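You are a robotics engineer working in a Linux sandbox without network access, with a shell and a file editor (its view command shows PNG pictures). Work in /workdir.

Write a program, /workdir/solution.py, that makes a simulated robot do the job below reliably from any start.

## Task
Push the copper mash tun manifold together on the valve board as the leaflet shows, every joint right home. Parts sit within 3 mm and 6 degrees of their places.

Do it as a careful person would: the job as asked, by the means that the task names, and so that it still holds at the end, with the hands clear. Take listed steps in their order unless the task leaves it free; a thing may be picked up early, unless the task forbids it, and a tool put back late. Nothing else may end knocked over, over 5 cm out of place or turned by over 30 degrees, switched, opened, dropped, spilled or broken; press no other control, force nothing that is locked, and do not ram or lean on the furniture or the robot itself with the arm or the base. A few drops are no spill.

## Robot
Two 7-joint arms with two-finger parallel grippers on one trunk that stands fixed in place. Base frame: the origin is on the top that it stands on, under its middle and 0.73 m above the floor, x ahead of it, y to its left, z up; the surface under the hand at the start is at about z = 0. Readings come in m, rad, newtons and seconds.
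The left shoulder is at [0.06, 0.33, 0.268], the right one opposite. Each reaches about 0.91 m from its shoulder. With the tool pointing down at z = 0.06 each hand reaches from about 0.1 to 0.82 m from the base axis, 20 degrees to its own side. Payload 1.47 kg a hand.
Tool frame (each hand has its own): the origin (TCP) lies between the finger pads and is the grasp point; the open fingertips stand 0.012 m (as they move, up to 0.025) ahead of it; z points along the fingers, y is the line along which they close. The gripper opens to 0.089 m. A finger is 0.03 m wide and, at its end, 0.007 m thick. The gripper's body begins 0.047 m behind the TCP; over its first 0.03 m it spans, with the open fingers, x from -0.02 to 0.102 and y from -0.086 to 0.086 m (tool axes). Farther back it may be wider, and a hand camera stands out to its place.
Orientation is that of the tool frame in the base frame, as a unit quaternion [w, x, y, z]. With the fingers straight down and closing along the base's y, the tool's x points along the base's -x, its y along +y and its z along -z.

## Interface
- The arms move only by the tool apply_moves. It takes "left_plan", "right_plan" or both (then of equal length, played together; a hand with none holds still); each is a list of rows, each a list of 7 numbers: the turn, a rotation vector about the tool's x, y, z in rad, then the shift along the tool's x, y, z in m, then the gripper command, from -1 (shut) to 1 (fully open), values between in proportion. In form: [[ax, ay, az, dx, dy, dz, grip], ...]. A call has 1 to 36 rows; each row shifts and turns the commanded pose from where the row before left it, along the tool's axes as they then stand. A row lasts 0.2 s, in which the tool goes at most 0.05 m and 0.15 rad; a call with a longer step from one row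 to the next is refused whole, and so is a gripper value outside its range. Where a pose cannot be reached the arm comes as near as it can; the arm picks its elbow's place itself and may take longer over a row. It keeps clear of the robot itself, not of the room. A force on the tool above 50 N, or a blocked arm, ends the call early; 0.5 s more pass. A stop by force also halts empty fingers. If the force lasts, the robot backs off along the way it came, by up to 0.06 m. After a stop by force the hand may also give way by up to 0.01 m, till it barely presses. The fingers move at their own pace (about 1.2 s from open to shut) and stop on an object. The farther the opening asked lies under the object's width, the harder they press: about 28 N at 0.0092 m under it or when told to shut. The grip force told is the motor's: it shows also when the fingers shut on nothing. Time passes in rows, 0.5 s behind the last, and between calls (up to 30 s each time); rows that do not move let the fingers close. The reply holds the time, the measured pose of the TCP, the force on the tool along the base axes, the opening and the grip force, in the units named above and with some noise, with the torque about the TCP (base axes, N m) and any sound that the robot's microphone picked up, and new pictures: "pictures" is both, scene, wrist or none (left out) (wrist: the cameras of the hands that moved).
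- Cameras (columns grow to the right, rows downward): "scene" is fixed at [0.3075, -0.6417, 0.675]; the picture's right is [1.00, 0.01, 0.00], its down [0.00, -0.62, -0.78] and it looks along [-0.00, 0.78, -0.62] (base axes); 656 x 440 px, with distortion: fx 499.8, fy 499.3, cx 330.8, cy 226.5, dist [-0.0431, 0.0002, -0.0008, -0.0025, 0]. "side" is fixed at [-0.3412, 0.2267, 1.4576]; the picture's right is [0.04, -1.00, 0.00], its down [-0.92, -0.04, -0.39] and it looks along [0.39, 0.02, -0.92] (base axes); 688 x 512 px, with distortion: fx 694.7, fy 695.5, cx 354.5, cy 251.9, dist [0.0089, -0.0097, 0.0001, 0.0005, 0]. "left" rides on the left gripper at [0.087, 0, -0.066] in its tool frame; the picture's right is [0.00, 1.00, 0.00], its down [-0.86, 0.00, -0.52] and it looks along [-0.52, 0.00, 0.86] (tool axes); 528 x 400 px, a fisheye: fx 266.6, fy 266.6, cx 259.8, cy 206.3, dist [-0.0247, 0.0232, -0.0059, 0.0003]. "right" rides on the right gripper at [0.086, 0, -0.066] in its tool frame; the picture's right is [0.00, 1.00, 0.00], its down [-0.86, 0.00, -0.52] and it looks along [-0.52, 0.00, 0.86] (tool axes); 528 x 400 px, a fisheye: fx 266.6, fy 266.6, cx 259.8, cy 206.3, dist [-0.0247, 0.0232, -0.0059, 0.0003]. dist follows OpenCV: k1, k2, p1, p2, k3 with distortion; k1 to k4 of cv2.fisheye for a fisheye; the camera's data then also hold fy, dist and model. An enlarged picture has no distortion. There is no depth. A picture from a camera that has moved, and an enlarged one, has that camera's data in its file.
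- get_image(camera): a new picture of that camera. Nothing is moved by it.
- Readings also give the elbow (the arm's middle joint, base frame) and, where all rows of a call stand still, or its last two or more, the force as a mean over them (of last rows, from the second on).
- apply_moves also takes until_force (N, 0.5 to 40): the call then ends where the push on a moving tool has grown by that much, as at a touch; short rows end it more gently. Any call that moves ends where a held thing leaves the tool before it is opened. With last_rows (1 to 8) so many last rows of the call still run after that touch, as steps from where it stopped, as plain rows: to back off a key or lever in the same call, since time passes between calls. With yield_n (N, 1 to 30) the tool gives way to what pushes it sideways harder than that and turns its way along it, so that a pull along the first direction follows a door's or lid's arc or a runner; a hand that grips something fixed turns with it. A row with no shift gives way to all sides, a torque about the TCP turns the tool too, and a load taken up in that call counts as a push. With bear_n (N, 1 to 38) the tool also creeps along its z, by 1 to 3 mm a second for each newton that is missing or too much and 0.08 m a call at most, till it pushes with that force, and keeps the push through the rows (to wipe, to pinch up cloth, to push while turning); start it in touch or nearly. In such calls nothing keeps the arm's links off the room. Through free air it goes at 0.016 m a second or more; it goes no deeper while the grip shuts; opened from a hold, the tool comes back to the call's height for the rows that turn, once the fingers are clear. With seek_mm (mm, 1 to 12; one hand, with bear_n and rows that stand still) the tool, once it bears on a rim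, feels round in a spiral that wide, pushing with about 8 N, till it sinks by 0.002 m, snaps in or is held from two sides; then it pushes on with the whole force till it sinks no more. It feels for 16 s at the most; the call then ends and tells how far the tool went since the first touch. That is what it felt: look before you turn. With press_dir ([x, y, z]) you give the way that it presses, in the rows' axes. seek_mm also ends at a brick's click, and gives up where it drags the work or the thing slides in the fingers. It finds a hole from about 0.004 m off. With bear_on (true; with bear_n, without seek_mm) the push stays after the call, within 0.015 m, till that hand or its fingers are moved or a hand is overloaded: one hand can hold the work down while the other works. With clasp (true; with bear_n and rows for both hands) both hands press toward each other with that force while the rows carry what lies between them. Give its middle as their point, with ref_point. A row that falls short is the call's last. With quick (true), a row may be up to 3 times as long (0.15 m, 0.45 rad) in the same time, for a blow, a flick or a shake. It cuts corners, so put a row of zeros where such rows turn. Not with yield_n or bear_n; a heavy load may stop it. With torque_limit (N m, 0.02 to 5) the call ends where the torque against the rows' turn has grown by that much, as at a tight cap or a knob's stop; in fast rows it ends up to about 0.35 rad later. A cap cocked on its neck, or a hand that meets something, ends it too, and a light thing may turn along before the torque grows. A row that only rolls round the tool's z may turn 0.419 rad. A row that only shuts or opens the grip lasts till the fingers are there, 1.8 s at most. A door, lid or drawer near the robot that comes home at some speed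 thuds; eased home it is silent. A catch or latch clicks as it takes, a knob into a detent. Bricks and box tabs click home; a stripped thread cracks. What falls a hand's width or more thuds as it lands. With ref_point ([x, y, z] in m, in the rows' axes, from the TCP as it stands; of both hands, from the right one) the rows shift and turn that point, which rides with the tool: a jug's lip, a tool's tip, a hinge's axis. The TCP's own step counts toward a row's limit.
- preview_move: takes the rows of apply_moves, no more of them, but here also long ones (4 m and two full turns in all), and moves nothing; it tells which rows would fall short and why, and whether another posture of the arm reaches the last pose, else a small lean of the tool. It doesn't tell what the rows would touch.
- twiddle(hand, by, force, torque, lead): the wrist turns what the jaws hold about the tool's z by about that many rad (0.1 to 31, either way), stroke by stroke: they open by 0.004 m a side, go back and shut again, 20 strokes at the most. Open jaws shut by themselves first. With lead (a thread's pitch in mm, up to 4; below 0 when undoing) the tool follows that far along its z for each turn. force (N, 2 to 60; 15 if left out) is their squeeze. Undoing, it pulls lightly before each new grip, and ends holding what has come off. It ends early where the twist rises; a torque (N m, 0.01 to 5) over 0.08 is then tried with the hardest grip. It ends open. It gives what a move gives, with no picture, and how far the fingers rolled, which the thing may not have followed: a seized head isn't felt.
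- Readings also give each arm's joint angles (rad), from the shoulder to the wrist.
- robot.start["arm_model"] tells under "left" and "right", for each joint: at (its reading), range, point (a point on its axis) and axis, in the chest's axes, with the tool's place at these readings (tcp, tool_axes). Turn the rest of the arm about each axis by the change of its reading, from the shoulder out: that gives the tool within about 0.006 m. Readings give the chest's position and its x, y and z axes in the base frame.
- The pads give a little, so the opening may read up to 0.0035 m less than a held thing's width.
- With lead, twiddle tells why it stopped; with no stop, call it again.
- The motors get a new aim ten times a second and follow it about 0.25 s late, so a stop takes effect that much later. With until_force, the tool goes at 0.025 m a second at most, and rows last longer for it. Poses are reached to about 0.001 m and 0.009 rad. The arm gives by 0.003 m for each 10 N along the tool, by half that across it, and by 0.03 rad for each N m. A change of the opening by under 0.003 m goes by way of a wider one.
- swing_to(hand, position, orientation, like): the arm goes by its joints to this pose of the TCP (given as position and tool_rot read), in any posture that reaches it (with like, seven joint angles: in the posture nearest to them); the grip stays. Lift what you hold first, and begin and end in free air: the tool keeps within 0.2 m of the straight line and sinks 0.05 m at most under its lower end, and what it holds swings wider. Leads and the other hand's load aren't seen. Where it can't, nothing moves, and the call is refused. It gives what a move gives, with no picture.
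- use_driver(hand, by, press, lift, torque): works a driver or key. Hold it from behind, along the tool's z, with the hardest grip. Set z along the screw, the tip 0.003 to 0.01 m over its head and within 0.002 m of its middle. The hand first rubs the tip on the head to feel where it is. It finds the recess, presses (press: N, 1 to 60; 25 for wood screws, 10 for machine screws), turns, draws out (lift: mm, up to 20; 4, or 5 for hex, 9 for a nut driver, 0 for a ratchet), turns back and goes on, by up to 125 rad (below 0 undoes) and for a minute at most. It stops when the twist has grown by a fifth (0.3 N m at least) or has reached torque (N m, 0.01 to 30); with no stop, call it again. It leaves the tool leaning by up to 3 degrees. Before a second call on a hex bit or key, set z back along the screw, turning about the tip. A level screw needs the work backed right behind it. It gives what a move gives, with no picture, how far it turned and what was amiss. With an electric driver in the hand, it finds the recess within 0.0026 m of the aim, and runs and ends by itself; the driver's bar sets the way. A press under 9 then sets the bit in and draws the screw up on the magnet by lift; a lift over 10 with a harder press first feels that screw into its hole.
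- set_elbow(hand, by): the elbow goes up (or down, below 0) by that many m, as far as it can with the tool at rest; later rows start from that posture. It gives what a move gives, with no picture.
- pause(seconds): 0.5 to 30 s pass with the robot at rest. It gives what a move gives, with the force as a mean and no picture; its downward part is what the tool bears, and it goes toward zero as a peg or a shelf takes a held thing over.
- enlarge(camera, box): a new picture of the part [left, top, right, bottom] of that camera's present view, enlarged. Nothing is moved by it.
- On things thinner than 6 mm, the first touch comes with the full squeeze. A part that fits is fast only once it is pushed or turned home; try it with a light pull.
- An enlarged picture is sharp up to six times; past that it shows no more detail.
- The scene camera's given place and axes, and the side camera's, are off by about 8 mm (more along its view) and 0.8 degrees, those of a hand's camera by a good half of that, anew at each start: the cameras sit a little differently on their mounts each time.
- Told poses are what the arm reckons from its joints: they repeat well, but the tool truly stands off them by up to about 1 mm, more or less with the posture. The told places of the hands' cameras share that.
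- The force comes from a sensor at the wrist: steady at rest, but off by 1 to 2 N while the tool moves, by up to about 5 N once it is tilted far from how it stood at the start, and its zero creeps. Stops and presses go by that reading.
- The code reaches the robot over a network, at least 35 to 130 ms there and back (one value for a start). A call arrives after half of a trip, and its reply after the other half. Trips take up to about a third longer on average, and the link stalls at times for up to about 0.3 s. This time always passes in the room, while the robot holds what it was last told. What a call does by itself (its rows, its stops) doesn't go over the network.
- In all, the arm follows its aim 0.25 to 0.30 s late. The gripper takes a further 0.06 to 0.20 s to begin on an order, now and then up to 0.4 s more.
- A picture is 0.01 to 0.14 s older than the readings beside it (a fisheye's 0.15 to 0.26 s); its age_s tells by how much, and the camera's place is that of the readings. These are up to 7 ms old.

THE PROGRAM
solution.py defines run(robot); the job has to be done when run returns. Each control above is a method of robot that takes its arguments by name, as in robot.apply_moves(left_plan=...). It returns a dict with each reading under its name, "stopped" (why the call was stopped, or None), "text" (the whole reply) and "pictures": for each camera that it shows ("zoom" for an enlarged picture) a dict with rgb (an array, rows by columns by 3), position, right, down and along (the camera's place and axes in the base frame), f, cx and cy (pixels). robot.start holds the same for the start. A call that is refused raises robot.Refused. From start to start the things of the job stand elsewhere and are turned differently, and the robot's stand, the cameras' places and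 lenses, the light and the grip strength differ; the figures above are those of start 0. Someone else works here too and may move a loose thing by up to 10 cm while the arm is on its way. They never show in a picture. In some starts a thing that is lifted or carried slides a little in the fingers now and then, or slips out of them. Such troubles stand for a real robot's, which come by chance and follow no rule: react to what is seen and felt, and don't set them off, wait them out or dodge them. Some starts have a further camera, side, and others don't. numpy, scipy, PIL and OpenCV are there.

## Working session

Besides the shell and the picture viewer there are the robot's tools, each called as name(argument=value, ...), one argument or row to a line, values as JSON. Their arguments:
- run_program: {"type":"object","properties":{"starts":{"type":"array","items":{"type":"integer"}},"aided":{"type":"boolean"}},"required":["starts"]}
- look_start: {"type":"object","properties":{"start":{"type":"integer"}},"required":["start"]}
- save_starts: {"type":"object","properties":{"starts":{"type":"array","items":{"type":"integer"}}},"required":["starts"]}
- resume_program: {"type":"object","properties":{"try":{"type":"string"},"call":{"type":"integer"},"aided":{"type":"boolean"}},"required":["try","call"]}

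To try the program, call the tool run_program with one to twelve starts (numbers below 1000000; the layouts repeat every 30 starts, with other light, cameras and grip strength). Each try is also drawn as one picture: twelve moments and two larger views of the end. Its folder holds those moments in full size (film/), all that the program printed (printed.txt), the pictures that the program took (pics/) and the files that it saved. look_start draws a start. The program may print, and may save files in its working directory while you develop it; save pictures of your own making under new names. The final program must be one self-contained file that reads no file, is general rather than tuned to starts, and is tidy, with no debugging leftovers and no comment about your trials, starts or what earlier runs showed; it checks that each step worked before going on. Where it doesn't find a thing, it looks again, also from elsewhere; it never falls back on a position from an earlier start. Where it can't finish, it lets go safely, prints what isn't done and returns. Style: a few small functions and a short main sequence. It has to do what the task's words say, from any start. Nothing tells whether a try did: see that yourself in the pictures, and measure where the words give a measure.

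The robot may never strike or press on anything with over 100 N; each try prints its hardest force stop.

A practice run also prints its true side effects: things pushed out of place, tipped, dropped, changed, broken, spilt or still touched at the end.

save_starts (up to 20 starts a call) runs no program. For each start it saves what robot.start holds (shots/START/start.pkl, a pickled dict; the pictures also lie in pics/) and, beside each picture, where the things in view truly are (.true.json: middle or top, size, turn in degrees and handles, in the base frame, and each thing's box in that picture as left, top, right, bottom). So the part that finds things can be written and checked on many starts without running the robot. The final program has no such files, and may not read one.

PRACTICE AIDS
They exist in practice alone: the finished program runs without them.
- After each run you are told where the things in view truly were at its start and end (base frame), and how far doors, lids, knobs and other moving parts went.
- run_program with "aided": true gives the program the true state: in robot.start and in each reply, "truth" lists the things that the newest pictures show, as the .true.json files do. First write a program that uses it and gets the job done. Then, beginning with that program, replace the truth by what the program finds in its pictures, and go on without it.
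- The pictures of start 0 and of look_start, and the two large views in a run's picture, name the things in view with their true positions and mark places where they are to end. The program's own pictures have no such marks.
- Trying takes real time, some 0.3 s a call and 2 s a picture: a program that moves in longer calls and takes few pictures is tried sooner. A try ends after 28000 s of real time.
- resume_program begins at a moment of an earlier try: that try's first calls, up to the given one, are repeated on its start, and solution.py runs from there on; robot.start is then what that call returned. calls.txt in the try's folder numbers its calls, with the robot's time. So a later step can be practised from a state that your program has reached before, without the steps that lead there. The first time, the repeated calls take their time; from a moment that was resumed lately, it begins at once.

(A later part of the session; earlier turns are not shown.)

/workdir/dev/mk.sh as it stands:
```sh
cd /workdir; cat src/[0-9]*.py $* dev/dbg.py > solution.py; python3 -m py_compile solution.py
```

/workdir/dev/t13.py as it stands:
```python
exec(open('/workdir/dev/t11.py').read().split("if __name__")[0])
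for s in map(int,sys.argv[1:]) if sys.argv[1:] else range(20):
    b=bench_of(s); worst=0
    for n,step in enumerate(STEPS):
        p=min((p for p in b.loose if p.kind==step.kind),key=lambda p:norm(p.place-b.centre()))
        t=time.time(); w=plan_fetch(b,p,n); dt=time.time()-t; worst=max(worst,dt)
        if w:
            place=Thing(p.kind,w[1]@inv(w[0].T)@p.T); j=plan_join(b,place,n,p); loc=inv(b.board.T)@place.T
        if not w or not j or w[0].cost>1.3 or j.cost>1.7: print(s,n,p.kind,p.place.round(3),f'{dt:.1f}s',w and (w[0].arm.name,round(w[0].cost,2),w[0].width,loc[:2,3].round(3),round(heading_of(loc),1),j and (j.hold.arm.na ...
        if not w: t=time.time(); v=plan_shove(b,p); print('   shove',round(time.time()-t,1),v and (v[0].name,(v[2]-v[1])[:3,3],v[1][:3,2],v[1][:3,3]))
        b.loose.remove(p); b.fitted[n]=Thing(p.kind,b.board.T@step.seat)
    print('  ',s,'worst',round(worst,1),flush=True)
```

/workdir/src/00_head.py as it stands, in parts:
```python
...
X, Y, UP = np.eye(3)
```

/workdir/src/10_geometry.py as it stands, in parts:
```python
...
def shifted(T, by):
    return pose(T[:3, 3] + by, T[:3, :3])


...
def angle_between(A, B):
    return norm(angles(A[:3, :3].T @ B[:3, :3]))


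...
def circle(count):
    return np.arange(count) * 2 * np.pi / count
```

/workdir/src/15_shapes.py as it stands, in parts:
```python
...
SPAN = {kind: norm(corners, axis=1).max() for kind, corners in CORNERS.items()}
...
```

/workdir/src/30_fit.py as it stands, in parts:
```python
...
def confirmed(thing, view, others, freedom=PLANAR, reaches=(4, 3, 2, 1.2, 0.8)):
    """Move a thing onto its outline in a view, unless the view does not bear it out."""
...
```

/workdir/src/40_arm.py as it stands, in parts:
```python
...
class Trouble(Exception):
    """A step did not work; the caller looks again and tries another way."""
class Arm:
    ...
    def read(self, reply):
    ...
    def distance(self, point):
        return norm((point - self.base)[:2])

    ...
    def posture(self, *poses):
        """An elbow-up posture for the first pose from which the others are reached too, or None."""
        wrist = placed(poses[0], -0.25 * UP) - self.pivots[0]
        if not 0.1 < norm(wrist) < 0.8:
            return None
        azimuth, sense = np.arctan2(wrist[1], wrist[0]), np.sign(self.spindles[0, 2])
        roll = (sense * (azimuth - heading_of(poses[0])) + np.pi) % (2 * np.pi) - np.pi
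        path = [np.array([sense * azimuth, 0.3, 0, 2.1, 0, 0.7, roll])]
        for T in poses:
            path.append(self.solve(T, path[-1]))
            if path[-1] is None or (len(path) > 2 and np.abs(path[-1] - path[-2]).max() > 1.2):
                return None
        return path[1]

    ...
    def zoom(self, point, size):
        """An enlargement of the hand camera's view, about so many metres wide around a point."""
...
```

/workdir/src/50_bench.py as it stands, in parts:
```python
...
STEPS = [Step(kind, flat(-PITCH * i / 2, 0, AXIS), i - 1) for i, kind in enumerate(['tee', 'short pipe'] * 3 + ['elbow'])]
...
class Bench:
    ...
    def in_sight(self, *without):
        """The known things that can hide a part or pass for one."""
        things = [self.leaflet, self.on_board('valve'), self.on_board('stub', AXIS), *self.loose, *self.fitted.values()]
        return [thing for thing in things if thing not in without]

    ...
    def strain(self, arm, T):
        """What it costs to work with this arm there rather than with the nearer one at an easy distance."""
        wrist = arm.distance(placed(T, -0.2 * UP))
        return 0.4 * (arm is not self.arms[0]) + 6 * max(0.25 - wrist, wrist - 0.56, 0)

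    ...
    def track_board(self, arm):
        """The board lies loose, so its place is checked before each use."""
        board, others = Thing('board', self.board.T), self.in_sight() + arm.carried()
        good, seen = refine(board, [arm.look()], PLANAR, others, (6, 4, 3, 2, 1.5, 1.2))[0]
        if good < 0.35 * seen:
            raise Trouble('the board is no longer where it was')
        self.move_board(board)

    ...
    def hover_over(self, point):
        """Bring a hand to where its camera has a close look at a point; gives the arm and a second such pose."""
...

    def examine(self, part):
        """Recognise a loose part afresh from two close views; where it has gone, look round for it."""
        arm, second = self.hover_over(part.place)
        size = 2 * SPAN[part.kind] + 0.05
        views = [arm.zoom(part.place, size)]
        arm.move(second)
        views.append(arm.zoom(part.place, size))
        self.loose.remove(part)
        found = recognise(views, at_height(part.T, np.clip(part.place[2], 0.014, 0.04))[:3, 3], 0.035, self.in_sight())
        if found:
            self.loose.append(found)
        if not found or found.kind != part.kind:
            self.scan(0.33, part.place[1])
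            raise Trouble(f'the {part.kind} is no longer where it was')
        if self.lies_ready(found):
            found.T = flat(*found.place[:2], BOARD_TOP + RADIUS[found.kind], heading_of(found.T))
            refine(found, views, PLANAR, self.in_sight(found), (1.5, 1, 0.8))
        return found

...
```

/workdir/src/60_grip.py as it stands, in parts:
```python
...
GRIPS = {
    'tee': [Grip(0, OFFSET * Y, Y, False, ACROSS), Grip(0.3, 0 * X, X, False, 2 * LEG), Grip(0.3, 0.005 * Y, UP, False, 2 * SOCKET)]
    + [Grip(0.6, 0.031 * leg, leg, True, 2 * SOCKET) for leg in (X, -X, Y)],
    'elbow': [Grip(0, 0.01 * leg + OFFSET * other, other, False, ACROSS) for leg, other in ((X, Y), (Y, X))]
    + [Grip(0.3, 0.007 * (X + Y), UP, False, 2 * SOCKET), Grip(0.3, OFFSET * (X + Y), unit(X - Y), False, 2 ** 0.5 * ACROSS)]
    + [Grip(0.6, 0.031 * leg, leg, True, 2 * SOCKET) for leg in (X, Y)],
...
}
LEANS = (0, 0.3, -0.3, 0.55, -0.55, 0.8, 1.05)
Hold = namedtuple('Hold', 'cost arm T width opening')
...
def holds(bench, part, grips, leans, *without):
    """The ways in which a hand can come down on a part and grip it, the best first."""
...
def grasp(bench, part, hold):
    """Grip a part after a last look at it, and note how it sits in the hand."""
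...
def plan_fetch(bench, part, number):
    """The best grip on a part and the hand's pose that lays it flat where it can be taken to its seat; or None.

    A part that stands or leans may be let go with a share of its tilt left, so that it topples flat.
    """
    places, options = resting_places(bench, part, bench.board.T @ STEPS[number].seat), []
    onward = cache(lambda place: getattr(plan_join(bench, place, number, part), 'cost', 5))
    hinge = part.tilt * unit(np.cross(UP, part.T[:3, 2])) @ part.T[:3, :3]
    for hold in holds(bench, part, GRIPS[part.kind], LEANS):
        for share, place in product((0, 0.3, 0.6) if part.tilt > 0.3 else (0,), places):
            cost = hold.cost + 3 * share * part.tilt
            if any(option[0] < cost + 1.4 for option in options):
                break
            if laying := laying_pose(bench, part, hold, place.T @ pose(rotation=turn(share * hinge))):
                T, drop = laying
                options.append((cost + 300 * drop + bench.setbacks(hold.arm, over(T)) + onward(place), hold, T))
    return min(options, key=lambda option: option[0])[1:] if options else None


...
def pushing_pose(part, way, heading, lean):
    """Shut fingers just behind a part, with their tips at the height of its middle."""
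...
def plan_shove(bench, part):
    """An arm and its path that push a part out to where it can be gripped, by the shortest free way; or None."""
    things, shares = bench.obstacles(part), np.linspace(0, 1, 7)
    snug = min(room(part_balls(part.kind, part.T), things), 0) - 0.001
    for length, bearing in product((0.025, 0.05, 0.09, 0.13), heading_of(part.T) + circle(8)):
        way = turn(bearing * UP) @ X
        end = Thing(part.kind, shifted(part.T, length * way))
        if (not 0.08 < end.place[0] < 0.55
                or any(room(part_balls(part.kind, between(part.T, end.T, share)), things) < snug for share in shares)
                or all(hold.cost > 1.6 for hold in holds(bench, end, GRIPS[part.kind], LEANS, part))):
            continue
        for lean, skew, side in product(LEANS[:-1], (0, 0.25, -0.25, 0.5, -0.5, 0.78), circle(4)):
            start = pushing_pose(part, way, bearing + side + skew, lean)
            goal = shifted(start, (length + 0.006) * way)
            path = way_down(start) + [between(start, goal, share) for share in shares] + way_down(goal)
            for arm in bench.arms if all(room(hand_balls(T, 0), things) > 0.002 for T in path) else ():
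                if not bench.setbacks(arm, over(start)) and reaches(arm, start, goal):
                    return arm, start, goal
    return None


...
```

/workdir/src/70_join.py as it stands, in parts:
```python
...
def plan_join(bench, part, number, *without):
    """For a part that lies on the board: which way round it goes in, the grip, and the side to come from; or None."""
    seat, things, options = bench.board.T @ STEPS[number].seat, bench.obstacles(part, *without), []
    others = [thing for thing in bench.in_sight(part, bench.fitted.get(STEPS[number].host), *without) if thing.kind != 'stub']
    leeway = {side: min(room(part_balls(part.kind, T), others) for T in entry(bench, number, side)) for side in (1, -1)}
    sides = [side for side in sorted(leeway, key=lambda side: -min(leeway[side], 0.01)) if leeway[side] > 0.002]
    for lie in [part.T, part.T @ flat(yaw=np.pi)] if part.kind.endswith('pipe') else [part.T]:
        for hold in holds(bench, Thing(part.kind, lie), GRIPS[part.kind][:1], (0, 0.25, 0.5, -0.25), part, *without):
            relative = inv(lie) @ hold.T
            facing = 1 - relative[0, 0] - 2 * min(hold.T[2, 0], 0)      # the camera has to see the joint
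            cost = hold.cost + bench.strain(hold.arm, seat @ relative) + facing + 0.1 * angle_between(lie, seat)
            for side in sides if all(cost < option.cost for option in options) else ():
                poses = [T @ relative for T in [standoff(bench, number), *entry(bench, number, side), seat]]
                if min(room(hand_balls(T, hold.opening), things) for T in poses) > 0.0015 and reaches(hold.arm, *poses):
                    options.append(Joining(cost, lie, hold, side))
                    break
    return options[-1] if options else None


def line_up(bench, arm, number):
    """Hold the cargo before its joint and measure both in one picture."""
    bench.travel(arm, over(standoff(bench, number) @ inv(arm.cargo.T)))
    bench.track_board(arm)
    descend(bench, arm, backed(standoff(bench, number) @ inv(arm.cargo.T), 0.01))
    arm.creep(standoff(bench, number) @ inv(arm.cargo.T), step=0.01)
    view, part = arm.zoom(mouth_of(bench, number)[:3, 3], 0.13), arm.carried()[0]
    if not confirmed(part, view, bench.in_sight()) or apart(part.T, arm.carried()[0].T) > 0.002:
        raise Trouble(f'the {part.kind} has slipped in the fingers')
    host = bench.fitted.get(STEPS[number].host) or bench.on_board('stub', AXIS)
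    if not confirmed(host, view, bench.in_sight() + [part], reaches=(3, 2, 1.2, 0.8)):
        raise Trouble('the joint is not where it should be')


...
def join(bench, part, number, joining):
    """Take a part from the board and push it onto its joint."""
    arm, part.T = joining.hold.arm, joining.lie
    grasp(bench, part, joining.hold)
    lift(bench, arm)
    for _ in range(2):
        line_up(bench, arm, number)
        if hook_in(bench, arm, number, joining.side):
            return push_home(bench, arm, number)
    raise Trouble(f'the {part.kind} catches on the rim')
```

```bash
cd /workdir && python3 - <<'E'
def sub(f,a,b):
    s=open(f).read(); assert s.count(a)==1,(f,a,s.count(a)); open(f,'w').write(s.replace(a,b))
f='src/60_grip.py'
sub(f,"LEANS = (0, 0.3, -0.3, 0.55, -0.55, 0.8, 1.05)","LEANS = (0, 0.3, -0.3, 0.55, -0.55, -0.7, 0.8, 1.05)")
sub(f,'''        for lean, skew, side in product(LEANS[:-1], (0, 0.25, -0.25, 0.5, -0.5, 0.78), circle(4)):
            start = pushing_pose(part, way, bearing + side + skew, lean)
''','''        for aside, lean, skew, side in product((0, 0.007, -0.007), LEANS[:-1], (0, 0.25, -0.25, 0.5, -0.5), circle(4)):
            start = shifted(pushing_pose(part, way, bearing + side + skew, lean), aside * np.cross(UP, way))
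''')
f='src/50_bench.py'
s=open(f).read(); a=s.index('    def examine(self, part):')
s=s[:a]+'''    def measure(self, part):
        """Find a fitted part's exact place from close above it."""
        arm = self.hover_over(part.place)[0]
        self.track_board(arm)
        if not confirmed(part, arm.zoom(part.place, 2 * SPAN[part.kind] + 0.05), self.in_sight(), reaches=(6, 4, 3, 2, 1.2, 0.8)):
            raise Trouble(f'a fitted {part.kind} is not where it should be')

'''+s[a:]
open(f,'w').write(s)
f='src/70_join.py'
sub(f,"""            facing = 1 - relative[0, 0] - 2 * min(hold.T[2, 0], 0)      # the camera has to see the joint
            cost = hold.cost + bench.strain(hold.arm, seat @ relative) + facing + 0.1 * angle_between(lie, seat)
""","""            blind = 0.8 * (relative[0, 0] < 0) - 2 * min(hold.T[2, 0], 0)      # the camera had better see the joint
            cost = hold.cost + bench.strain(hold.arm, seat @ relative) + blind + 0.1 * angle_between(lie, seat)
""")
sub(f,"""    if not confirmed(host, view, bench.in_sight() + [part], reaches=(3, 2, 1.2, 0.8)):
""","""    if arm.cargo.T[0, 0] > 0 and not confirmed(host, view, bench.in_sight() + [part], reaches=(3, 2, 1.2, 0.8)):
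""")
sub(f,'''    """Hold the cargo before its joint and measure both in one picture."""''','''    """Hold the cargo before its joint and measure both in one picture, unless the cargo hides the joint."""''')
sub(f,"""    grasp(bench, part, joining.hold)
""","""    if number > 0 and part.T[:3, 0] @ joining.hold.T[:3, 0] < 0:
        bench.measure(bench.fitted[STEPS[number].host])
    grasp(bench, part, joining.hold)
""")
E
sh dev/mk.sh && (timeout 550 python3 dev/t13.py 6 9 2 > /tmp/a.txt 2>&1 & timeout 550 python3 dev/t13.py 8 11 16 > /tmp/b.txt 2>&1; wait; cat /tmp/a.txt /tmp/b.txt | sed 's/np.float64//g; s/array//g' | grep -v "worst [012]\.")
```

```text
6 3 short pipe [ 0.1   -0.44   0.011] 2.1s ('right', (1.42), 0.0456, ([0.08 , 0.115]), (0.0), ('right', 1, (0.89), (0.89)))
6 13 stop end [ 0.118 -0.03   0.014] 29.1s ('right', (0.27), 0.0266, ([0.08 , 0.155]), (-1.6), ('left', 1, (0.87), (2.16)))
   6 worst 29.1
9 13 stop end [0.059 0.254 0.014] 1.8s None
   shove 7.9 ('right', ([ 0.0931, -0.0232,  0.    ]), ([-0.1322,  0.5057, -0.8525]), ([0.0294, 0.2502, 0.0422]))
8 7 drilled pipe [ 0.368 -0.062  0.011] 1.6s None
   shove 9.0 ('right', ([ 0.056, -0.001,  0.   ]), ([-0., -0., -1.]), ([ 0.2722, -0.0603,  0.035 ]))
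8 8 drilled pipe [ 0.14  -0.014  0.011] 19.2s ('right', (0.23), 0.022, ([0.08 , 0.155]), (-1.6), ('right', 1, (0.95), (1.75)))
   8 worst 19.2
11 13 stop end [0.101 0.422 0.014] 3.2s ('left', (2.1), 0.0266, ([-0.187,  0.155]), (3.1), ('left', 1, (0.47), (0.62)))
   11 worst 3.2
```

```bash
cd /workdir && python3 - <<'E'
def sub(f,a,b):
    s=open(f).read(); assert s.count(a)==1,(f,a,s.count(a)); open(f,'w').write(s.replace(a,b))
sub('src/40_arm.py','''        if not 0.1 < norm(wrist) < 0.8:
            return None
''','''        crowding = any(self.distance(T[:3, 3] * (1, -1, 1)) < 0.11 for T in poses)      # the other arm's base
        if crowding or not 0.1 < norm(wrist) < 0.8:
            return None
''')
sub('src/60_grip.py',"for hold in holds(bench, part, GRIPS[part.kind], LEANS):\n        for share","for hold in islice(holds(bench, part, GRIPS[part.kind], LEANS), 24):\n        for share")
E
sh dev/mk.sh && timeout 550 python3 dev/t13.py 9 | sed 's/np.float64//g; s/array//g'
```

```text
9 13 stop end [0.059 0.254 0.014] 1.2s None
   shove 7.4 ('left', ([ 0.0931, -0.0232,  0.    ]), ([-0.1629,  0.6233, -0.7648]), ([0.0292, 0.2495, 0.0418]))
   9 worst 2.2
```

run_program(
  starts=[0,6,8,9],
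  aided=true,
)

```text
start 0: the program ran to its end; ended at 1320 s after 903 calls; force stops 0; side effects: none; picture: runs/024_start0/film.png
truly, at the start (base frame, m): valve board middle [0.346, 0.245, 0.028], turned -90.0 degrees; drilled pipe middle [0.402, 0.748, 0.011], turned 76.0 degrees; stop end middle [0.515, 0.548, 0.014], turned -62.0 degrees; drilled pipe middle [0.388, 0.605, 0.02], turned -90.0 degrees; stop end middle [0.133, 0.502, 0.014], turned -32.0 degrees; drilled pipe middle [0.388, 0.553, 0.02], turned -90.0 degrees; stop end middle [0.25, 0.733, 0.014], turned 50.0 degrees; drilled pipe middle [0.173, 0.55, 0.011], turned 167.0 degrees; stop end middle [0.204, 0.661, 0.014], turned 33.0 degrees; copper tee middle [0.347, 0.012, 0.023], turned -173.0 degrees; short pipe middle [0.374, -0.128, 0.02], turned 80.0 degrees; copper tee middle [0.144, -0.183, 0.014], turned 18.0 degrees; short pipe middle [0.124, 0.176, 0.011], turned 151.0 degrees; copper tee middle [0.143, 0.03, 0.014], turned -76.0 degrees; short pipe middle [0.51, -0.086, 0.011], turned -7.0 degrees; copper elbow middle [0.346, -0.208, 0.017], turned -125.0 degrees
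truly, at the end (base frame, m): valve board middle [0.337, 0.243, 0.028], turned -88.0 degrees; drilled pipe middle [0.402, 0.748, 0.011], turned 76.0 degrees; stop end middle [0.515, 0.548, 0.014], turned -62.0 degrees; drilled pipe middle [0.388, 0.605, 0.02], turned -90.0 degrees; stop end middle [0.133, 0.502, 0.014], turned -32.0 degrees; drilled pipe middle [0.328, 0.295, 0.03], turned 92.0 degrees; stop end middle [0.25, 0.733, 0.014], turned 50.0 degrees; drilled pipe middle [0.173, 0.55, 0.011], turned 167.0 degrees; stop end middle [0.204, 0.661, 0.014], turned 33.0 degrees; copper tee middle [0.408, 0.299, 0.031], turned -86.0 degrees; short pipe middle [0.421, 0.112, 0.03], turned -88.0 degrees; copper tee middle [0.411, 0.149, 0.031], turned -88.0 degrees; short pipe middle [0.419, 0.262, 0.03], turned -89.0 degrees; copper tee middle [0.41, 0.224, 0.031], turned -90.0 degrees; short pipe middle [0.419, 0.187, 0.03], turned 90.0 degrees; copper elbow middle [0.413, 0.084, 0.031], turned 2.0 degrees

start 6: the program ran to its end; ended at 817 s after 553 calls; force stops 0; side effects: none; picture: runs/024_start6/film.png
truly, at the start (base frame, m): valve board middle [0.328, -0.263, 0.028], turned -93.0 degrees; drilled pipe middle [0.319, 0.259, 0.011], turned -123.0 degrees; stop end middle [0.102, 0.123, 0.014], turned 133.0 degrees; drilled pipe middle [0.397, 0.091, 0.02], turned -88.0 degrees; stop end middle [0.171, -0.18, 0.014], turned -31.0 degrees; drilled pipe middle [0.399, 0.039, 0.02], turned -88.0 degrees; stop end middle [0.118, -0.03, 0.014], turned 98.0 degrees; drilled pipe middle [0.444, -0.01, 0.02], turned 93.0 degrees; stop end middle [0.185, 0.013, 0.014], turned -118.0 degrees; copper tee middle [0.327, -0.574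, 0.023], turned -163.0 degrees; short pipe middle [0.1, -0.44, 0.011], turned 163.0 degrees; copper tee middle [0.155, -0.711, 0.014], turned -31.0 degrees; short pipe middle [0.094, -0.589, 0.011], turned 87.0 degrees; copper tee middle [0.518, -0.589, 0.014], turned 23.0 degrees; short pipe middle [0.449, -0.518, 0.02], turned 25.0 degrees; copper elbow middle [0.516, -0.694, 0.014], turned 78.0 degrees
truly, at the end (base frame, m): valve board middle [0.328, -0.263, 0.028], turned -93.0 degrees; drilled pipe middle [0.319, 0.259, 0.011], turned -123.0 degrees; stop end middle [0.102, 0.123, 0.014], turned 133.0 degrees; drilled pipe middle [0.397, 0.091, 0.02], turned -88.0 degrees; stop end middle [0.171, -0.18, 0.014], turned -31.0 degrees; drilled pipe middle [0.399, 0.039, 0.02], turned -88.0 degrees; stop end middle [0.118, -0.03, 0.014], turned 98.0 degrees; drilled pipe middle [0.444, -0.01, 0.02], turned 93.0 degrees; stop end middle [0.185, 0.013, 0.014], turned -118.0 degrees; copper tee middle [0.402, -0.212, 0.031], turned -93.0 degrees; short pipe middle [0.406, -0.324, 0.03], turned 88.0 degrees; copper tee middle [0.395, -0.36, 0.031], turned -93.0 degrees; short pipe middle [0.402, -0.4, 0.029], turned 87.0 degrees; copper tee middle [0.398, -0.286, 0.031], turned -93.0 degrees; short pipe middle [0.409, -0.249, 0.03], turned -93.0 degrees; copper elbow middle [0.531, -0.701, 0.016], turned 88.0 degrees

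start 8: the program ran to its end; ended at 1323 s after 960 calls; force stops 0; side effects: none; picture: runs/024_start8/film.png
truly, at the start (base frame, m): valve board middle [0.355, -0.27, 0.028], turned 89.0 degrees; drilled pipe middle [0.408, 0.219, 0.017], turned 0.0 degrees; stop end middle [0.499, 0.142, 0.014], turned 33.0 degrees; drilled pipe middle [0.388, 0.105, 0.02], turned -90.0 degrees; stop end middle [0.173, 0.231, 0.014], turned -9.0 degrees; drilled pipe middle [0.14, -0.014, 0.011], turned 139.0 degrees; stop end middle [0.304, 0.065, 0.023], turned -113.0 degrees; drilled pipe middle [0.368, -0.062, 0.011], turned -91.0 degrees; stop end middle [0.521, -0.008, 0.014], turned -87.0 degrees; copper tee middle [0.137, -0.237, 0.014], turned -128.0 degrees; short pipe middle [0.391, -0.555, 0.02], turned 161.0 degrees; copper tee middle [0.515, -0.674, 0.014], turned 92.0 degrees; short pipe middle [0.518, -0.549, 0.011], turned -163.0 degrees; copper tee middle [0.063, -0.436, 0.014], turned 21.0 degrees; short pipe middle [0.349, -0.643, 0.02], turned 73.0 degrees; copper elbow middle [0.117, -0.601, 0.014], turned 50.0 degrees
truly, at the end (base frame, m): valve board middle [0.355, -0.27, 0.028], turned 89.0 degrees; drilled pipe middle [0.43, -0.373, 0.028], turned 89.0 degrees; stop end middle [0.499, 0.142, 0.014], turned 33.0 degrees; drilled pipe middle [0.362, -0.163, 0.03], turned 92.0 degrees; stop end middle [0.173, 0.231, 0.014], turned -9.0 degrees; drilled pipe middle [0.362, -0.248, 0.03], turned -91.0 degrees; stop end middle [0.304, 0.065, 0.023], turned -113.0 degrees; drilled pipe middle [0.364, -0.326, 0.03], turned -92.0 degrees; stop end middle [0.521, -0.008, 0.014], turned -87.0 degrees; copper tee middle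 [0.282, -0.324, 0.031], turned 90.0 degrees; short pipe middle [0.273, -0.286, 0.03], turned -88.0 degrees; copper tee middle [0.281, -0.247, 0.031], turned 90.0 degrees; short pipe middle [0.271, -0.205, 0.03], turned -87.0 degrees; copper tee middle [0.278, -0.166, 0.031], turned 91.0 degrees; short pipe middle [0.269, -0.126, 0.029], turned -90.0 degrees; copper elbow middle [0.511, -0.366, 0.023], turned -87.0 degrees

start 9: the program ran to its end; ended at 2318 s after 1541 calls; force stops 0; side effects: none; picture: runs/024_start9/film.png
truly, at the start (base frame, m): valve board middle [0.337, 0.054, 0.028], turned -90.0 degrees; drilled pipe middle [0.425, 0.552, 0.011], turned 63.0 degrees; stop end middle [0.308, 0.337, 0.023], turned -94.0 degrees; drilled pipe middle [0.388, 0.405, 0.02], turned -90.0 degrees; stop end middle [0.059, 0.254, 0.014], turned 166.0 degrees; drilled pipe middle [0.114, 0.514, 0.011], turned 26.0 degrees; stop end middle [0.357, 0.461, 0.023], turned 70.0 degrees; drilled pipe middle [0.457, 0.355, 0.02], turned 97.0 degrees; stop end middle [0.067, 0.086, 0.014], turned -46.0 degrees; copper tee middle [0.351, -0.367, 0.023], turned -142.0 degrees; short pipe middle [0.129, 0.017, 0.011], turned 64.0 degrees; copper tee middle [0.241, -0.397, 0.014], turned 0.0 degrees; short pipe middle [0.453, -0.182, 0.02], turned 90.0 degrees; copper tee middle [0.514, -0.277, 0.014], turned 76.0 degrees; short pipe middle [0.079, -0.121, 0.011], turned 27.0 degrees; copper elbow middle [0.316, -0.193, 0.023], turned -41.0 degrees
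truly, at the end (base frame, m): valve board middle [0.338, 0.054, 0.028], turned -90.0 degrees; drilled pipe middle [0.334, -0.043, 0.03], turned 90.0 degrees; stop end middle [0.262, 0.071, 0.031], turned -90.0 degrees; drilled pipe middle [0.329, 0.033, 0.03], turned 93.0 degrees; stop end middle [0.059, 0.254, 0.014], turned 166.0 degrees; drilled pipe middle [0.331, -0.117, 0.03], turned -90.0 degrees; stop end middle [0.358, 0.46, 0.023], turned 70.0 degrees; drilled pipe middle [0.327, 0.113, 0.03], turned -94.0 degrees; stop end middle [0.259, 0.117, 0.031], turned -93.0 degrees; copper tee middle [0.419, 0.032, 0.039], turned -84.0 degrees; short pipe middle [0.419, 0.071, 0.031], turned 95.0 degrees; copper tee middle [0.417, -0.044, 0.031], turned -91.0 degrees; short pipe middle [0.426, -0.005, 0.031], turned -88.0 degrees; copper tee middle [0.409, 0.109, 0.031], turned -89.0 degrees; short pipe middle [0.425, -0.081, 0.03], turned 87.0 degrees; copper elbow middle [0.415, -0.11, 0.031], turned -94.0 degrees
```

```bash
cd /workdir; for s in 0 6; do echo == $s; grep -E "Step|JOINED|Trace|Error|END|SHOVED|PREP|Not done|calibrated|REFUSED" runs/024_start$s/log.txt | sed -E 's/ [0-9]+:\[.*( [0-9]+:\[.* [0-9]+:\[)/\1/' | cut -c1-220; done
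```

```text
== 0
[34 50s] calibrated left [ 0.8 -2.6  7.4  4.5 -1.3  2.4] board [0.4257 0.2997 0.0175] 89.99 err [0.1 0.1 0. ] leaflet [0.5468 0.2883 0.    ]
[60 84s] calibrated right [ 1.6 -0.7  4.5 -5.1 -8.1  1.6] board [0.4257 0.2997 0.0175] 89.99 err [0.1 0.1 0. ] leaflet [0.5468 0.2883 0.    ]
[95 135s] PREPARED ['left', 'right'] 15
[152 218s] JOINED 0 left 1 0.63 0:[ 0.8 -0.2]T[ 0.4 -0.1  0. ]0
[160 232s]   REFUSED swing_to it found no way there; nothing moved
[162 234s]   REFUSED swing_to it found no way there; nothing moved
[162 234s] Step 2: the right hand cannot get there.
[220 311s] JOINED 1 left 1 0.89 0:[ 0.1 -0.8]T[ 0.4 -0.1  0. ]0 1:[ 0.  -0.8]T[-0.1 -0.4 -2. ]0
[277 384s] JOINED 2 left 1 0.63 1:[-0.4 -0.5]T[ 0.9 -0.4 -1. ]0 2:[ 0.7 -1.3]T[ 1.4 -1.1  0. ]0
[334 462s] JOINED 3 left 1 0.89 2:[ 0.7 -0.6]T[ 1.2 -0.1  0. ]-1 3:[ 0.4 -0.6]T[ 0.9 -0.4 -1. ]0
[335 462s]   REFUSED swing_to it found no way there; nothing moved
[337 464s]   REFUSED swing_to it found no way there; nothing moved
[345 482s]   REFUSED swing_to it found no way there; nothing moved
[347 489s]   REFUSED swing_to it found no way there; nothing moved
[347 489s] Step 5: the left hand cannot get there.
[354 495s]   REFUSED swing_to it found no way there; nothing moved
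[356 498s]   REFUSED swing_to it found no way there; nothing moved
[356 498s] Step 5: the left hand cannot get there.
[413 576s] JOINED 4 left 1 0.63 3:[-0.1 -0.2]T[ 1.9 -0.4 -1. ]0 4:[ 0.9 -0.4]T[ 1.4 -0.1  0. ]0
[469 648s] JOINED 5 left 1 0.89 4:[ 1.5 -0.7]T[ 2.4 -0.1  0. ]0 5:[ 1.5 -1. ]T[ 1.9 -0.4 -2. ]0
[482 678s] Step 7: a finger landed on something.
[497 710s] Step 7: a finger landed on something.
[512 741s] Step 7: a finger landed on something.
[521 770s] Step 7: the hand met something on its way down.
[530 796s] Step 7: the hand met something on its way down.
[589 886s] JOINED 6 left 1 0.62 5:[ 2.  -0.6]T[ 1.9 -0.4 -1. ]0 6:[ 2. -1.]
[645 961s] Step 8: the drilled pipe did not go in.
[664 984s] Step 8: the part does not come up with the hand.
[683 1009s] Step 8: the part does not come up with the hand.
[702 1033s] Step 8: the part does not come up with the hand.
[712 1047s] Step 8: the drilled pipe has moved.
[732 1074s] Step 8: the part does not come up with the hand.
[742 1089s] Step 8: the drilled pipe has moved.
[762 1115s] Step 8: the part does not come up with the hand.
[782 1144s] Step 8: the part does not come up with the hand.
[845 1240s] Step 8: the drilled pipe has slipped in the fingers.
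[884 1293s] Step 8: the drilled pipe did not go in.
[903 1320s] Step 8: the part does not come up with the hand.
[903 1320s] Not done: the drilled pipe of step 8 could not be fitted. 7 of 15 parts are fitted.
[903 1320s] END real 1089 cpu 191
== 6
[33 50s] calibrated right [ 9.   2.   4.6 -9.   0.9 -0.6] board [ 0.4108 -0.2122  0.0175] 87.24 err [0.5 0.4 0. ] leaflet [ 0.5406 -0.2069  0.    ]
[59 86s] calibrated left [ 2.  -1.5 -5.9  8.3  3.3 -6.8] board [ 0.4108 -0.2122  0.0175] 87.24 err [0.5 0.4 0. ] leaflet [ 0.5406 -0.2069  0.    ]
[95 131s] PREPARED ['right', 'left'] 17
[153 222s] JOINED 0 right 1 0.63 0:[ 0.6 -0.1]T[ 0.2 -0.4  0. ]0
[210 305s] JOINED 1 right 1 0.89 0:[ 0.2 -0.2]T[ 0.2 -0.4  0. ]0 1:[-0.2 -0.3]T[-0.9 -0.7 -2. ]1
[267 386s] JOINED 2 right 1 0.63 1:[-1.7 -0.7]T[ 1.1 -0.6 -1. ]0 2:[ 1.6 -1. ]T[ 1.1 -1.3  0. ]0
[279 414s] SHOVED right short pipe [ 0.0928 -0.4659  0.0096] [-0.0085 -0.0298  0.    ] [-0.1157  0.5097 -0.8525]
[337 499s] JOINED 3 right 1 0.89 2:[0.6 0.2]T[ 1.1 -0.3  0. ]0 3:[ 0.8 -0. ]T[ 1.  -0.5 -2. ]0
[355 527s] Step 5: the tee has slipped.
[397 594s] Step 5: the tee has slipped.
[478 710s] JOINED 4 right 1 0.63 3:[0.8 0.1]T[ 1.  -0.5 -1. ]1 4:[ 1.2 -0.7]T[ 1.  -1.2  0. ]0
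[535 790s] JOINED 5 right 1 0.89 4:[ 1.6 -0.6]T[ 2.  -1.1  0. ]0 5:[ 0.6 -1.3]T[-0.  -1.5 -2. ]0
[552 816s] Step 7: the elbow has slipped.
[553 817s] Not done: the elbow has slipped. 6 of 15 parts are fitted.
[553 817s] END real 636 cpu 58
```

```bash
cd /workdir && for s in 8 9; do echo == $s; grep -E "Step|JOINED|Trace|Error|END|SHOVED|PREP|Not done|calibrated|REFUSED" runs/024_start$s/log.txt | sed -E 's/ [0-9]+:\[.*( [0-9]+:\[.* [0-9]+:\[)/\1/' | cut -c1-220; done
```

```text
== 8
[33 46s] calibrated right [-3.1 -0.4 -4.2 -2.3  4.8 -4.1] board [ 0.2736 -0.3233  0.0175] -91.0 err [-0.8 -0.1 -0. ] leaflet [ 0.5281 -0.2658  0.    ]
[59 81s] calibrated left [-4.  -3.9  5.7 -1.1 -3.5 -0.5] board [ 0.2736 -0.3233  0.0175] -91.0 err [-0.8 -0.1 -0. ] leaflet [ 0.5281 -0.2658  0.    ]
[96 128s] PREPARED ['right', 'left'] 15
[154 207s] JOINED 0 right -1 0.95 0:[ 0.7 -0.6]T[ 0.7 -1.2  0. ]0
[211 280s] JOINED 1 right -1 1.3 0:[-0.1  0. ]T[ 0.6 -0.2  0. ]0 1:[-0.2 -0.2]T[ 0.3 -0.1 -1. ]0
[221 296s] Step 3: the tee has moved.
[232 306s] Step 3: the tee is no longer where it was.
[289 387s] JOINED 2 right -1 0.7 1:[-0.2  0.5]T[ 1.3 -1.1 -1. ]0 2:[ 0.7 -0.5]T[ 1.6 -0.5  0. ]0
[346 458s] JOINED 3 right 1 0.89 2:[ 0.3 -0.1]T[ 1.6 -0.5  0. ]0 3:[-0.2  0.4]T[ 0.3 -0.4 -2. ]0
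[364 484s]   REFUSED swing_to it found no way there; nothing moved
[405 538s] JOINED 4 right 1 0.63 3:[ 0.2 -0.9]T[ 1.3 -1.4 -1. ]0 4:[ 1.1 -1.3]T[ 1.7 -1.8  0. ]0
[462 611s] JOINED 5 right 1 0.89 4:[ 1.2 -0.7]T[ 1.5 -0.8  0. ]-1 5:[ 1.1 -0.5]T[ 1.3 -0.7 -2. ]0
[519 682s] JOINED 6 right -1 0.63 5:[1.8 0.5]T[ 2.3  0.3 -1. ]0 6:[1.8 0.1]T[2.9 0.1 0. ]0
[531 712s] SHOVED right drilled pipe [ 0.4163 -0.0619  0.0106] [ 0.056  -0.0009  0.    ] [-0. -0. -1.]
[592 804s] JOINED 7 right 1 1.91 6:[1.8 0.1]T[1.9 0.1 0. ]0 7:[0.3 1.1]T[-0.1  1.2 -1. ]0
[652 894s] JOINED 8 right 1 1.75 7:[0.3 1.1]T[-0.1  1.2 -1. ]0 8:[2.5 0.5]T[ 2.2  1.3 -1. ]0
[708 972s] JOINED 9 right -1 1.27 8:[2.5 0.5]T[ 2.2  1.3 -1. ]0 9:[ 2.  -1.2]T[ 1.6 -0.8 -1. ]0
[766 1056s] Step 11: the drilled pipe did not go in.
[814 1117s] Step 11: the drilled pipe has slipped in the fingers.
[844 1161s] Step 11: the drilled pipe has slipped in the fingers.
[860 1191s] Step 11: a fitted elbow is not where it should be.
[884 1222s] Step 11: the drilled pipe has slipped in the fingers.
[900 1247s] Step 11: a fitted elbow is not where it should be.
[910 1260s] Step 11: a fitted elbow is not where it should be.
[920 1272s] Step 11: a fitted elbow is not where it should be.
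[930 1286s] Step 11: a fitted elbow is not where it should be.
[940 1298s] Step 11: a fitted elbow is not where it should be.
[950 1310s] Step 11: a fitted elbow is not where it should be.
[960 1323s] Step 11: a fitted elbow is not where it should be.
[960 1323s] Not done: the drilled pipe of step 11 could not be fitted. 10 of 15 parts are fitted.
[960 1323s] END real 1067 cpu 137
== 9
[34 50s] calibrated left [ 3.3 -1.5 -6.2  8.2 -1.7 -6.4] board [0.4168 0.1092 0.0175] 90.31 err [ 0.2  0.6 -0. ] leaflet [0.5274 0.0276 0.    ]
[60 84s] calibrated right [ 4.7 -1.5  1.  -0.8 -6.1 -4.9] board [0.4168 0.1092 0.0175] 90.31 err [ 0.2  0.6 -0. ] leaflet [0.5274 0.0276 0.    ]
[95 142s] PREPARED ['left', 'right'] 16
[153 220s] JOINED 0 left 1 0.63 0:[ 0.5 -0.6]T[ 0.4 -0.1  0. ]0
[210 298s] JOINED 1 left 1 0.89 0:[ 0.4 -0.6]T[ 0.4 -0.1  0. ]0 1:[ 0.2 -0.4]T[-0.1 -0.4 -2. ]0
[269 386s] JOINED 2 left 1 0.63 1:[ 0.2 -0.3]T[ 0.9 -0.4 -1. ]0 2:[ 0.8 -0.2]T[ 1.4 -0.1  0. ]0
[328 472s] JOINED 3 left 1 0.89 2:[ 1.  -0.5]T[ 1.4 -0.1  0. ]0 3:[ 0.8 -0.5]T[ 0.9 -0.4 -2. ]0
[342 496s] Step 5: a finger landed on something.
[352 512s]   REFUSED swing_to it found no way there; nothing moved
[406 586s] JOINED 4 left 1 0.63 3:[ 0.5 -0.4]T[ 1.9 -0.4 -1. ]0 4:[ 1.2 -0.7]T[ 1.4 -1.1  0. ]0
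[449 650s] Step 6: the short pipe has slipped.
[506 726s] JOINED 5 left -1 1.49 4:[ 1.4 -0.5]T[ 2.4 -0.1  0. ]0 5:[ 1.2 -0.7]T[ 1.9 -0.4 -1. ]0
[563 799s] JOINED 6 left 1 0.63 5:[ 2.  -0.8]T[ 1.9 -0.4 -1. ]0 6:[ 1.9 -0.7]T[ 2.6 -1.1  0. ]0
[619 883s] JOINED 7 left 1 1.28 6:[ 1.9 -0.7]T[ 1.6 -0.1  0. ]0 7:[ 1.7 -0.9]T[ 1.9 -0.6 -1. ]1
[675 965s] Step 9: the drilled pipe did not go in.
[694 990s] Step 9: the part does not come up with the hand.
[713 1018s] Step 9: the part does not come up with the hand.
[760 1076s] Step 9: the joint is not where it should be.
[784 1114s]   REFUSED swing_to it found no way there; nothing moved
[792 1125s] Step 9: the joint is not where it should be.
[796 1130s]   REFUSED swing_to it found no way there; nothing moved
[834 1193s] JOINED 8 left 1 1.7 7:[ 1.7 -0.9]T[ 0.9 -1.6 -1. ]0 8:[ 2.6 -1.7]T[ 3.9 -1.6 -1. ]0
[881 1254s] Step 10: the joint is not where it should be.
[911 1298s] Step 10: the joint is not where it should be.
[935 1334s]   REFUSED swing_to it found no way there; nothing moved
[943 1344s] Step 10: the joint is not where it should be.
[947 1349s]   REFUSED swing_to it found no way there; nothing moved
[976 1398s] Step 10: the joint is not where it should be.
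[1007 1448s] Step 10: the drilled pipe has slipped in the fingers.
[1038 1498s] Step 10: the joint is not where it should be.
[1081 1561s] JOINED 9 left 1 2.07 8:[ 2.6 -1.7]T[ 2.9 -1.6 -1. ]0 9:[ 6.8 -0.8]T[ 6.9 -1.6 -1. ]0
[1138 1650s] JOINED 10 left 1 0.95 9:[ 6.8 -0.8]T[ 6.9 -1.6 -1. ]0 10:[ 3.9 -1. ]T[ 3.9 -1.6 -1. ]0
[1186 1714s] Step 12: the stop end has slipped in the fingers.
[1225 1766s] Step 12: the stop end did not go in.
[1234 1775s] Step 12: the stop end is no longer where it was.
[1293 1850s] Step 12: the stop end has slipped in the fingers.
[1339 1914s] Step 12: the stop end catches on the rim.
[1389 1990s] Step 12: the stop end catches on the rim.
[1439 2055s] Step 12: the stop end catches on the rim.
[1527 2274s] Step 12: a finger landed on something.
[1541 2318s] Step 12: a finger landed on something.
[1541 2318s] Not done: the stop end of step 12 could not be fitted. 11 of 15 parts are fitted.
[1541 2318s] END real 1928 cpu 254
```

```bash
cd /workdir && awk -F'[][ ]' '$2>=590 && $2<=665' runs/024_start0/log.txt | cut -c1-200; ls runs/024_start0/dbg | awk -F_ '$1>=620 && $1<=660'; echo; awk -F'[][ ]' '$2>=470 && $2<=550' runs/024_start0/log.txt | cut -c1-200
```

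```text
[595 894s]   recognise2 0.5s drilled pipe [0.3886 0.5526 0.0201] yaw 0 tilt 0.1 q 0.91 | drilled pipe err [ 0.6 -0.4  0.1] dyaw 0.1 ttilt 4
[595 894s]   plan 0.8s left cost 0.31 w 0.022 z [ 0. -0. -1.] lay z [-0. -0. -1.]
[599 903s]   confirmed True drilled pipe 272/368 | drilled pipe err [0.5 0.3 0.1] dyaw -0.0 ttilt 4
[604 909s]     creep miss [0.1 0.1 0.1] F [-0.3 -0.5  0.4]
[609 914s]   board err [3.2 7. ] 0.07 z 0.155
[611 918s]   stop: stopped in row 12 (left hand): FORCE
[613 921s] FETCHED drilled pipe [0.1158 0.1147 0.0107]
[618 924s]   recognise2 0.6s drilled pipe [0.3047 0.4178 0.0285] yaw -180 tilt 0.1 q 0.85 | drilled pipe err [1.7 0.8 0.5] dyaw -179.8 ttilt 11
[622 931s]   confirmed True drilled pipe 280/368 | drilled pipe err [0.  0.  0.5] dyaw 0.2 ttilt 11
[627 938s]     creep miss [ 0.1  0.2 -0.1] F [0.3 0.5 0.4]
[632 942s]   board err [0.  0.1] 0.01 z 0.154
[634 944s]     creep miss [-0.   0.6  0.7] F [0.3 0.1 0.7]
[636 946s]   confirmed True drilled pipe 106/174 | drilled pipe err [-0.4 -1.7  0.7] dyaw 1.1 ttilt 12
[636 946s]   confirmed True tee 186/230 | copper tee err [-0.  -0.1 -0. ] dyaw 0.0 ttilt 0
[637 947s]     creep miss [-0.   0.1  0.5] F [0.2 0.6 0.7]
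[638 948s]     creep miss [-0.1 -0.1  0.2] F [-0.5  0.5  0.4]
[639 954s]     creep miss [ 0.5 -0.  -0.4] F [-0.2  0.3  0.4]
[640 957s]     creep miss [-0.3 -0.5  0.1] F [-1.7  0.6  0.6]
[644 961s]   board err [-0.2 -0.1] 0.02 z 0.155
[645 961s]   confirmed True tee 154/194 | copper tee err [-0.5 -0.2 -0. ] dyaw -0.2 ttilt 0
[645 961s]   confirmed False drilled pipe 157/296 | drilled pipe err [-0.1  0.2  1. ] dyaw -0.1 ttilt 11
[645 961s] Step 8: the drilled pipe did not go in.
[651 965s]   recognise2 3.0s drilled pipe [0.3335 0.3003 0.0283] yaw -0 tilt 1.7 q 0.75 | drilled pipe err [-3.5  0.3 -1.7] dyaw -0.4 ttilt 11
[651 965s]   plan 1.1s left cost 0.88 w 0.022 z [-0. -0. -1.] lay z [-0.03 -0.   -1.  ]
[655 972s]   confirmed True drilled pipe 212/307 | drilled pipe err [-6.2 -0.  -1.7] dyaw -0.3 ttilt 11
[660 979s]     creep miss [-0.2 -0.1  1.1] F [-1.4  0.5  2.3]
[661 980s]   stop: stopped in row 2 (left hand): FORCE
[664 984s] Step 8: the part does not come up with the hand.
0622_con_dril.jpg
0636_con_dril.jpg
0636_con_tee.jpg
0645_con_dril.jpg
0645_con_tee.jpg
0651_rec.jpg
0655_con_dril.jpg

[475 655s]   recognise2 2.8s elbow [ 0.3378 -0.2078  0.0076] yaw -57 tilt 49.4 q 0.88 | copper elbow err [-0.  -0.7 -0.2] dyaw -111.6 ttilt 132
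[475 655s]   plan 9.1s left cost 1.13 w 0.027 z [ 0.16 -0.25 -0.96] lay z [ 0.03  0.52 -0.86]
[479 675s]   confirmed True elbow 181/206 | copper elbow err [-1.1  0.5 -0.2] dyaw -112.6 ttilt 132
[482 678s]   stop: stopped in row 2 (left hand): FORCE
[482 678s] Step 7: a finger landed on something.
[489 685s]   recognise2 2.8s elbow [ 0.3371 -0.207   0.0085] yaw -57 tilt 49.2 q 0.84 | copper elbow err [-0.8  0.3  0.8] dyaw -111.8 ttilt 132
[489 685s]   plan 8.8s right cost 1.14 w 0.062 z [-0.    0.1  -0.99] lay z [ 0.42  0.38 -0.83]
[494 706s]   confirmed True elbow 157/202 | copper elbow err [-0.9 -0.3  0.8] dyaw -111.0 ttilt 132
[497 710s]   stop: stopped in row 2 (right hand): FORCE
[497 710s] Step 7: a finger landed on something.
[505 720s]   recognise2 2.8s elbow [ 0.3362 -0.2064  0.0078] yaw -56 tilt 47.3 q 0.87 | copper elbow err [-1.4  0.6 -0.2] dyaw -111.4 ttilt 132
[505 720s]   plan 6.3s left cost 1.23 w 0.062 z [-0.    0.13 -0.99] lay z [-0.52 -0.52 -0.68]
[509 737s]   confirmed True elbow 174/197 | copper elbow err [ 0.8  0.7 -0.2] dyaw -111.3 ttilt 132
[512 741s]   stop: stopped in row 3 (left hand): FORCE
[512 741s] Step 7: a finger landed on something.
[519 748s]   recognise2 2.7s elbow [ 0.3382 -0.2061  0.0077] yaw -58 tilt 49.9 q 0.91 | copper elbow err [0.2 0.9 0.1] dyaw -112.8 ttilt 132
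[519 748s]   plan 11.9s left cost 1.30 w 0.062 z [ 0.29  0.13 -0.95] lay z [-0.38 -0.38 -0.85]
[521 770s]   stop: stopped in row 2 (left hand): FORCE
[521 770s] Step 7: the hand met something on its way down.
[528 775s]   recognise2 2.7s elbow [ 0.3368 -0.2077  0.0079] yaw -57 tilt 48.4 q 0.81 | copper elbow err [-0.9 -0.6 -0. ] dyaw -111.6 ttilt 132
[528 775s]   plan 10.8s left cost 1.34 w 0.062 z [ 0.29  0.14 -0.95] lay z [-0.36 -0.36 -0.86]
[530 796s]   stop: stopped in row 2 (left hand): FORCE
[530 796s] Step 7: the hand met something on its way down.
[537 801s]   recognise2 2.7s elbow [ 0.3378 -0.2061  0.0081] yaw -58 tilt 49.4 q 0.91 | copper elbow err [-0.1  0.9  0.4] dyaw -112.5 ttilt 132
[537 801s]   plan 15.4s left cost 1.12 w 0.027 z [-0.17 -0.24 -0.96] lay z [-0.23 -0.7  -0.67]
[541 825s]   confirmed True elbow 191/206 | copper elbow err [-0.5  0.6  0.4] dyaw -112.2 ttilt 132
[546 832s]     creep miss [-1.2 -0.2  1.1] F [ 0.3 -0.6  0.3]
```

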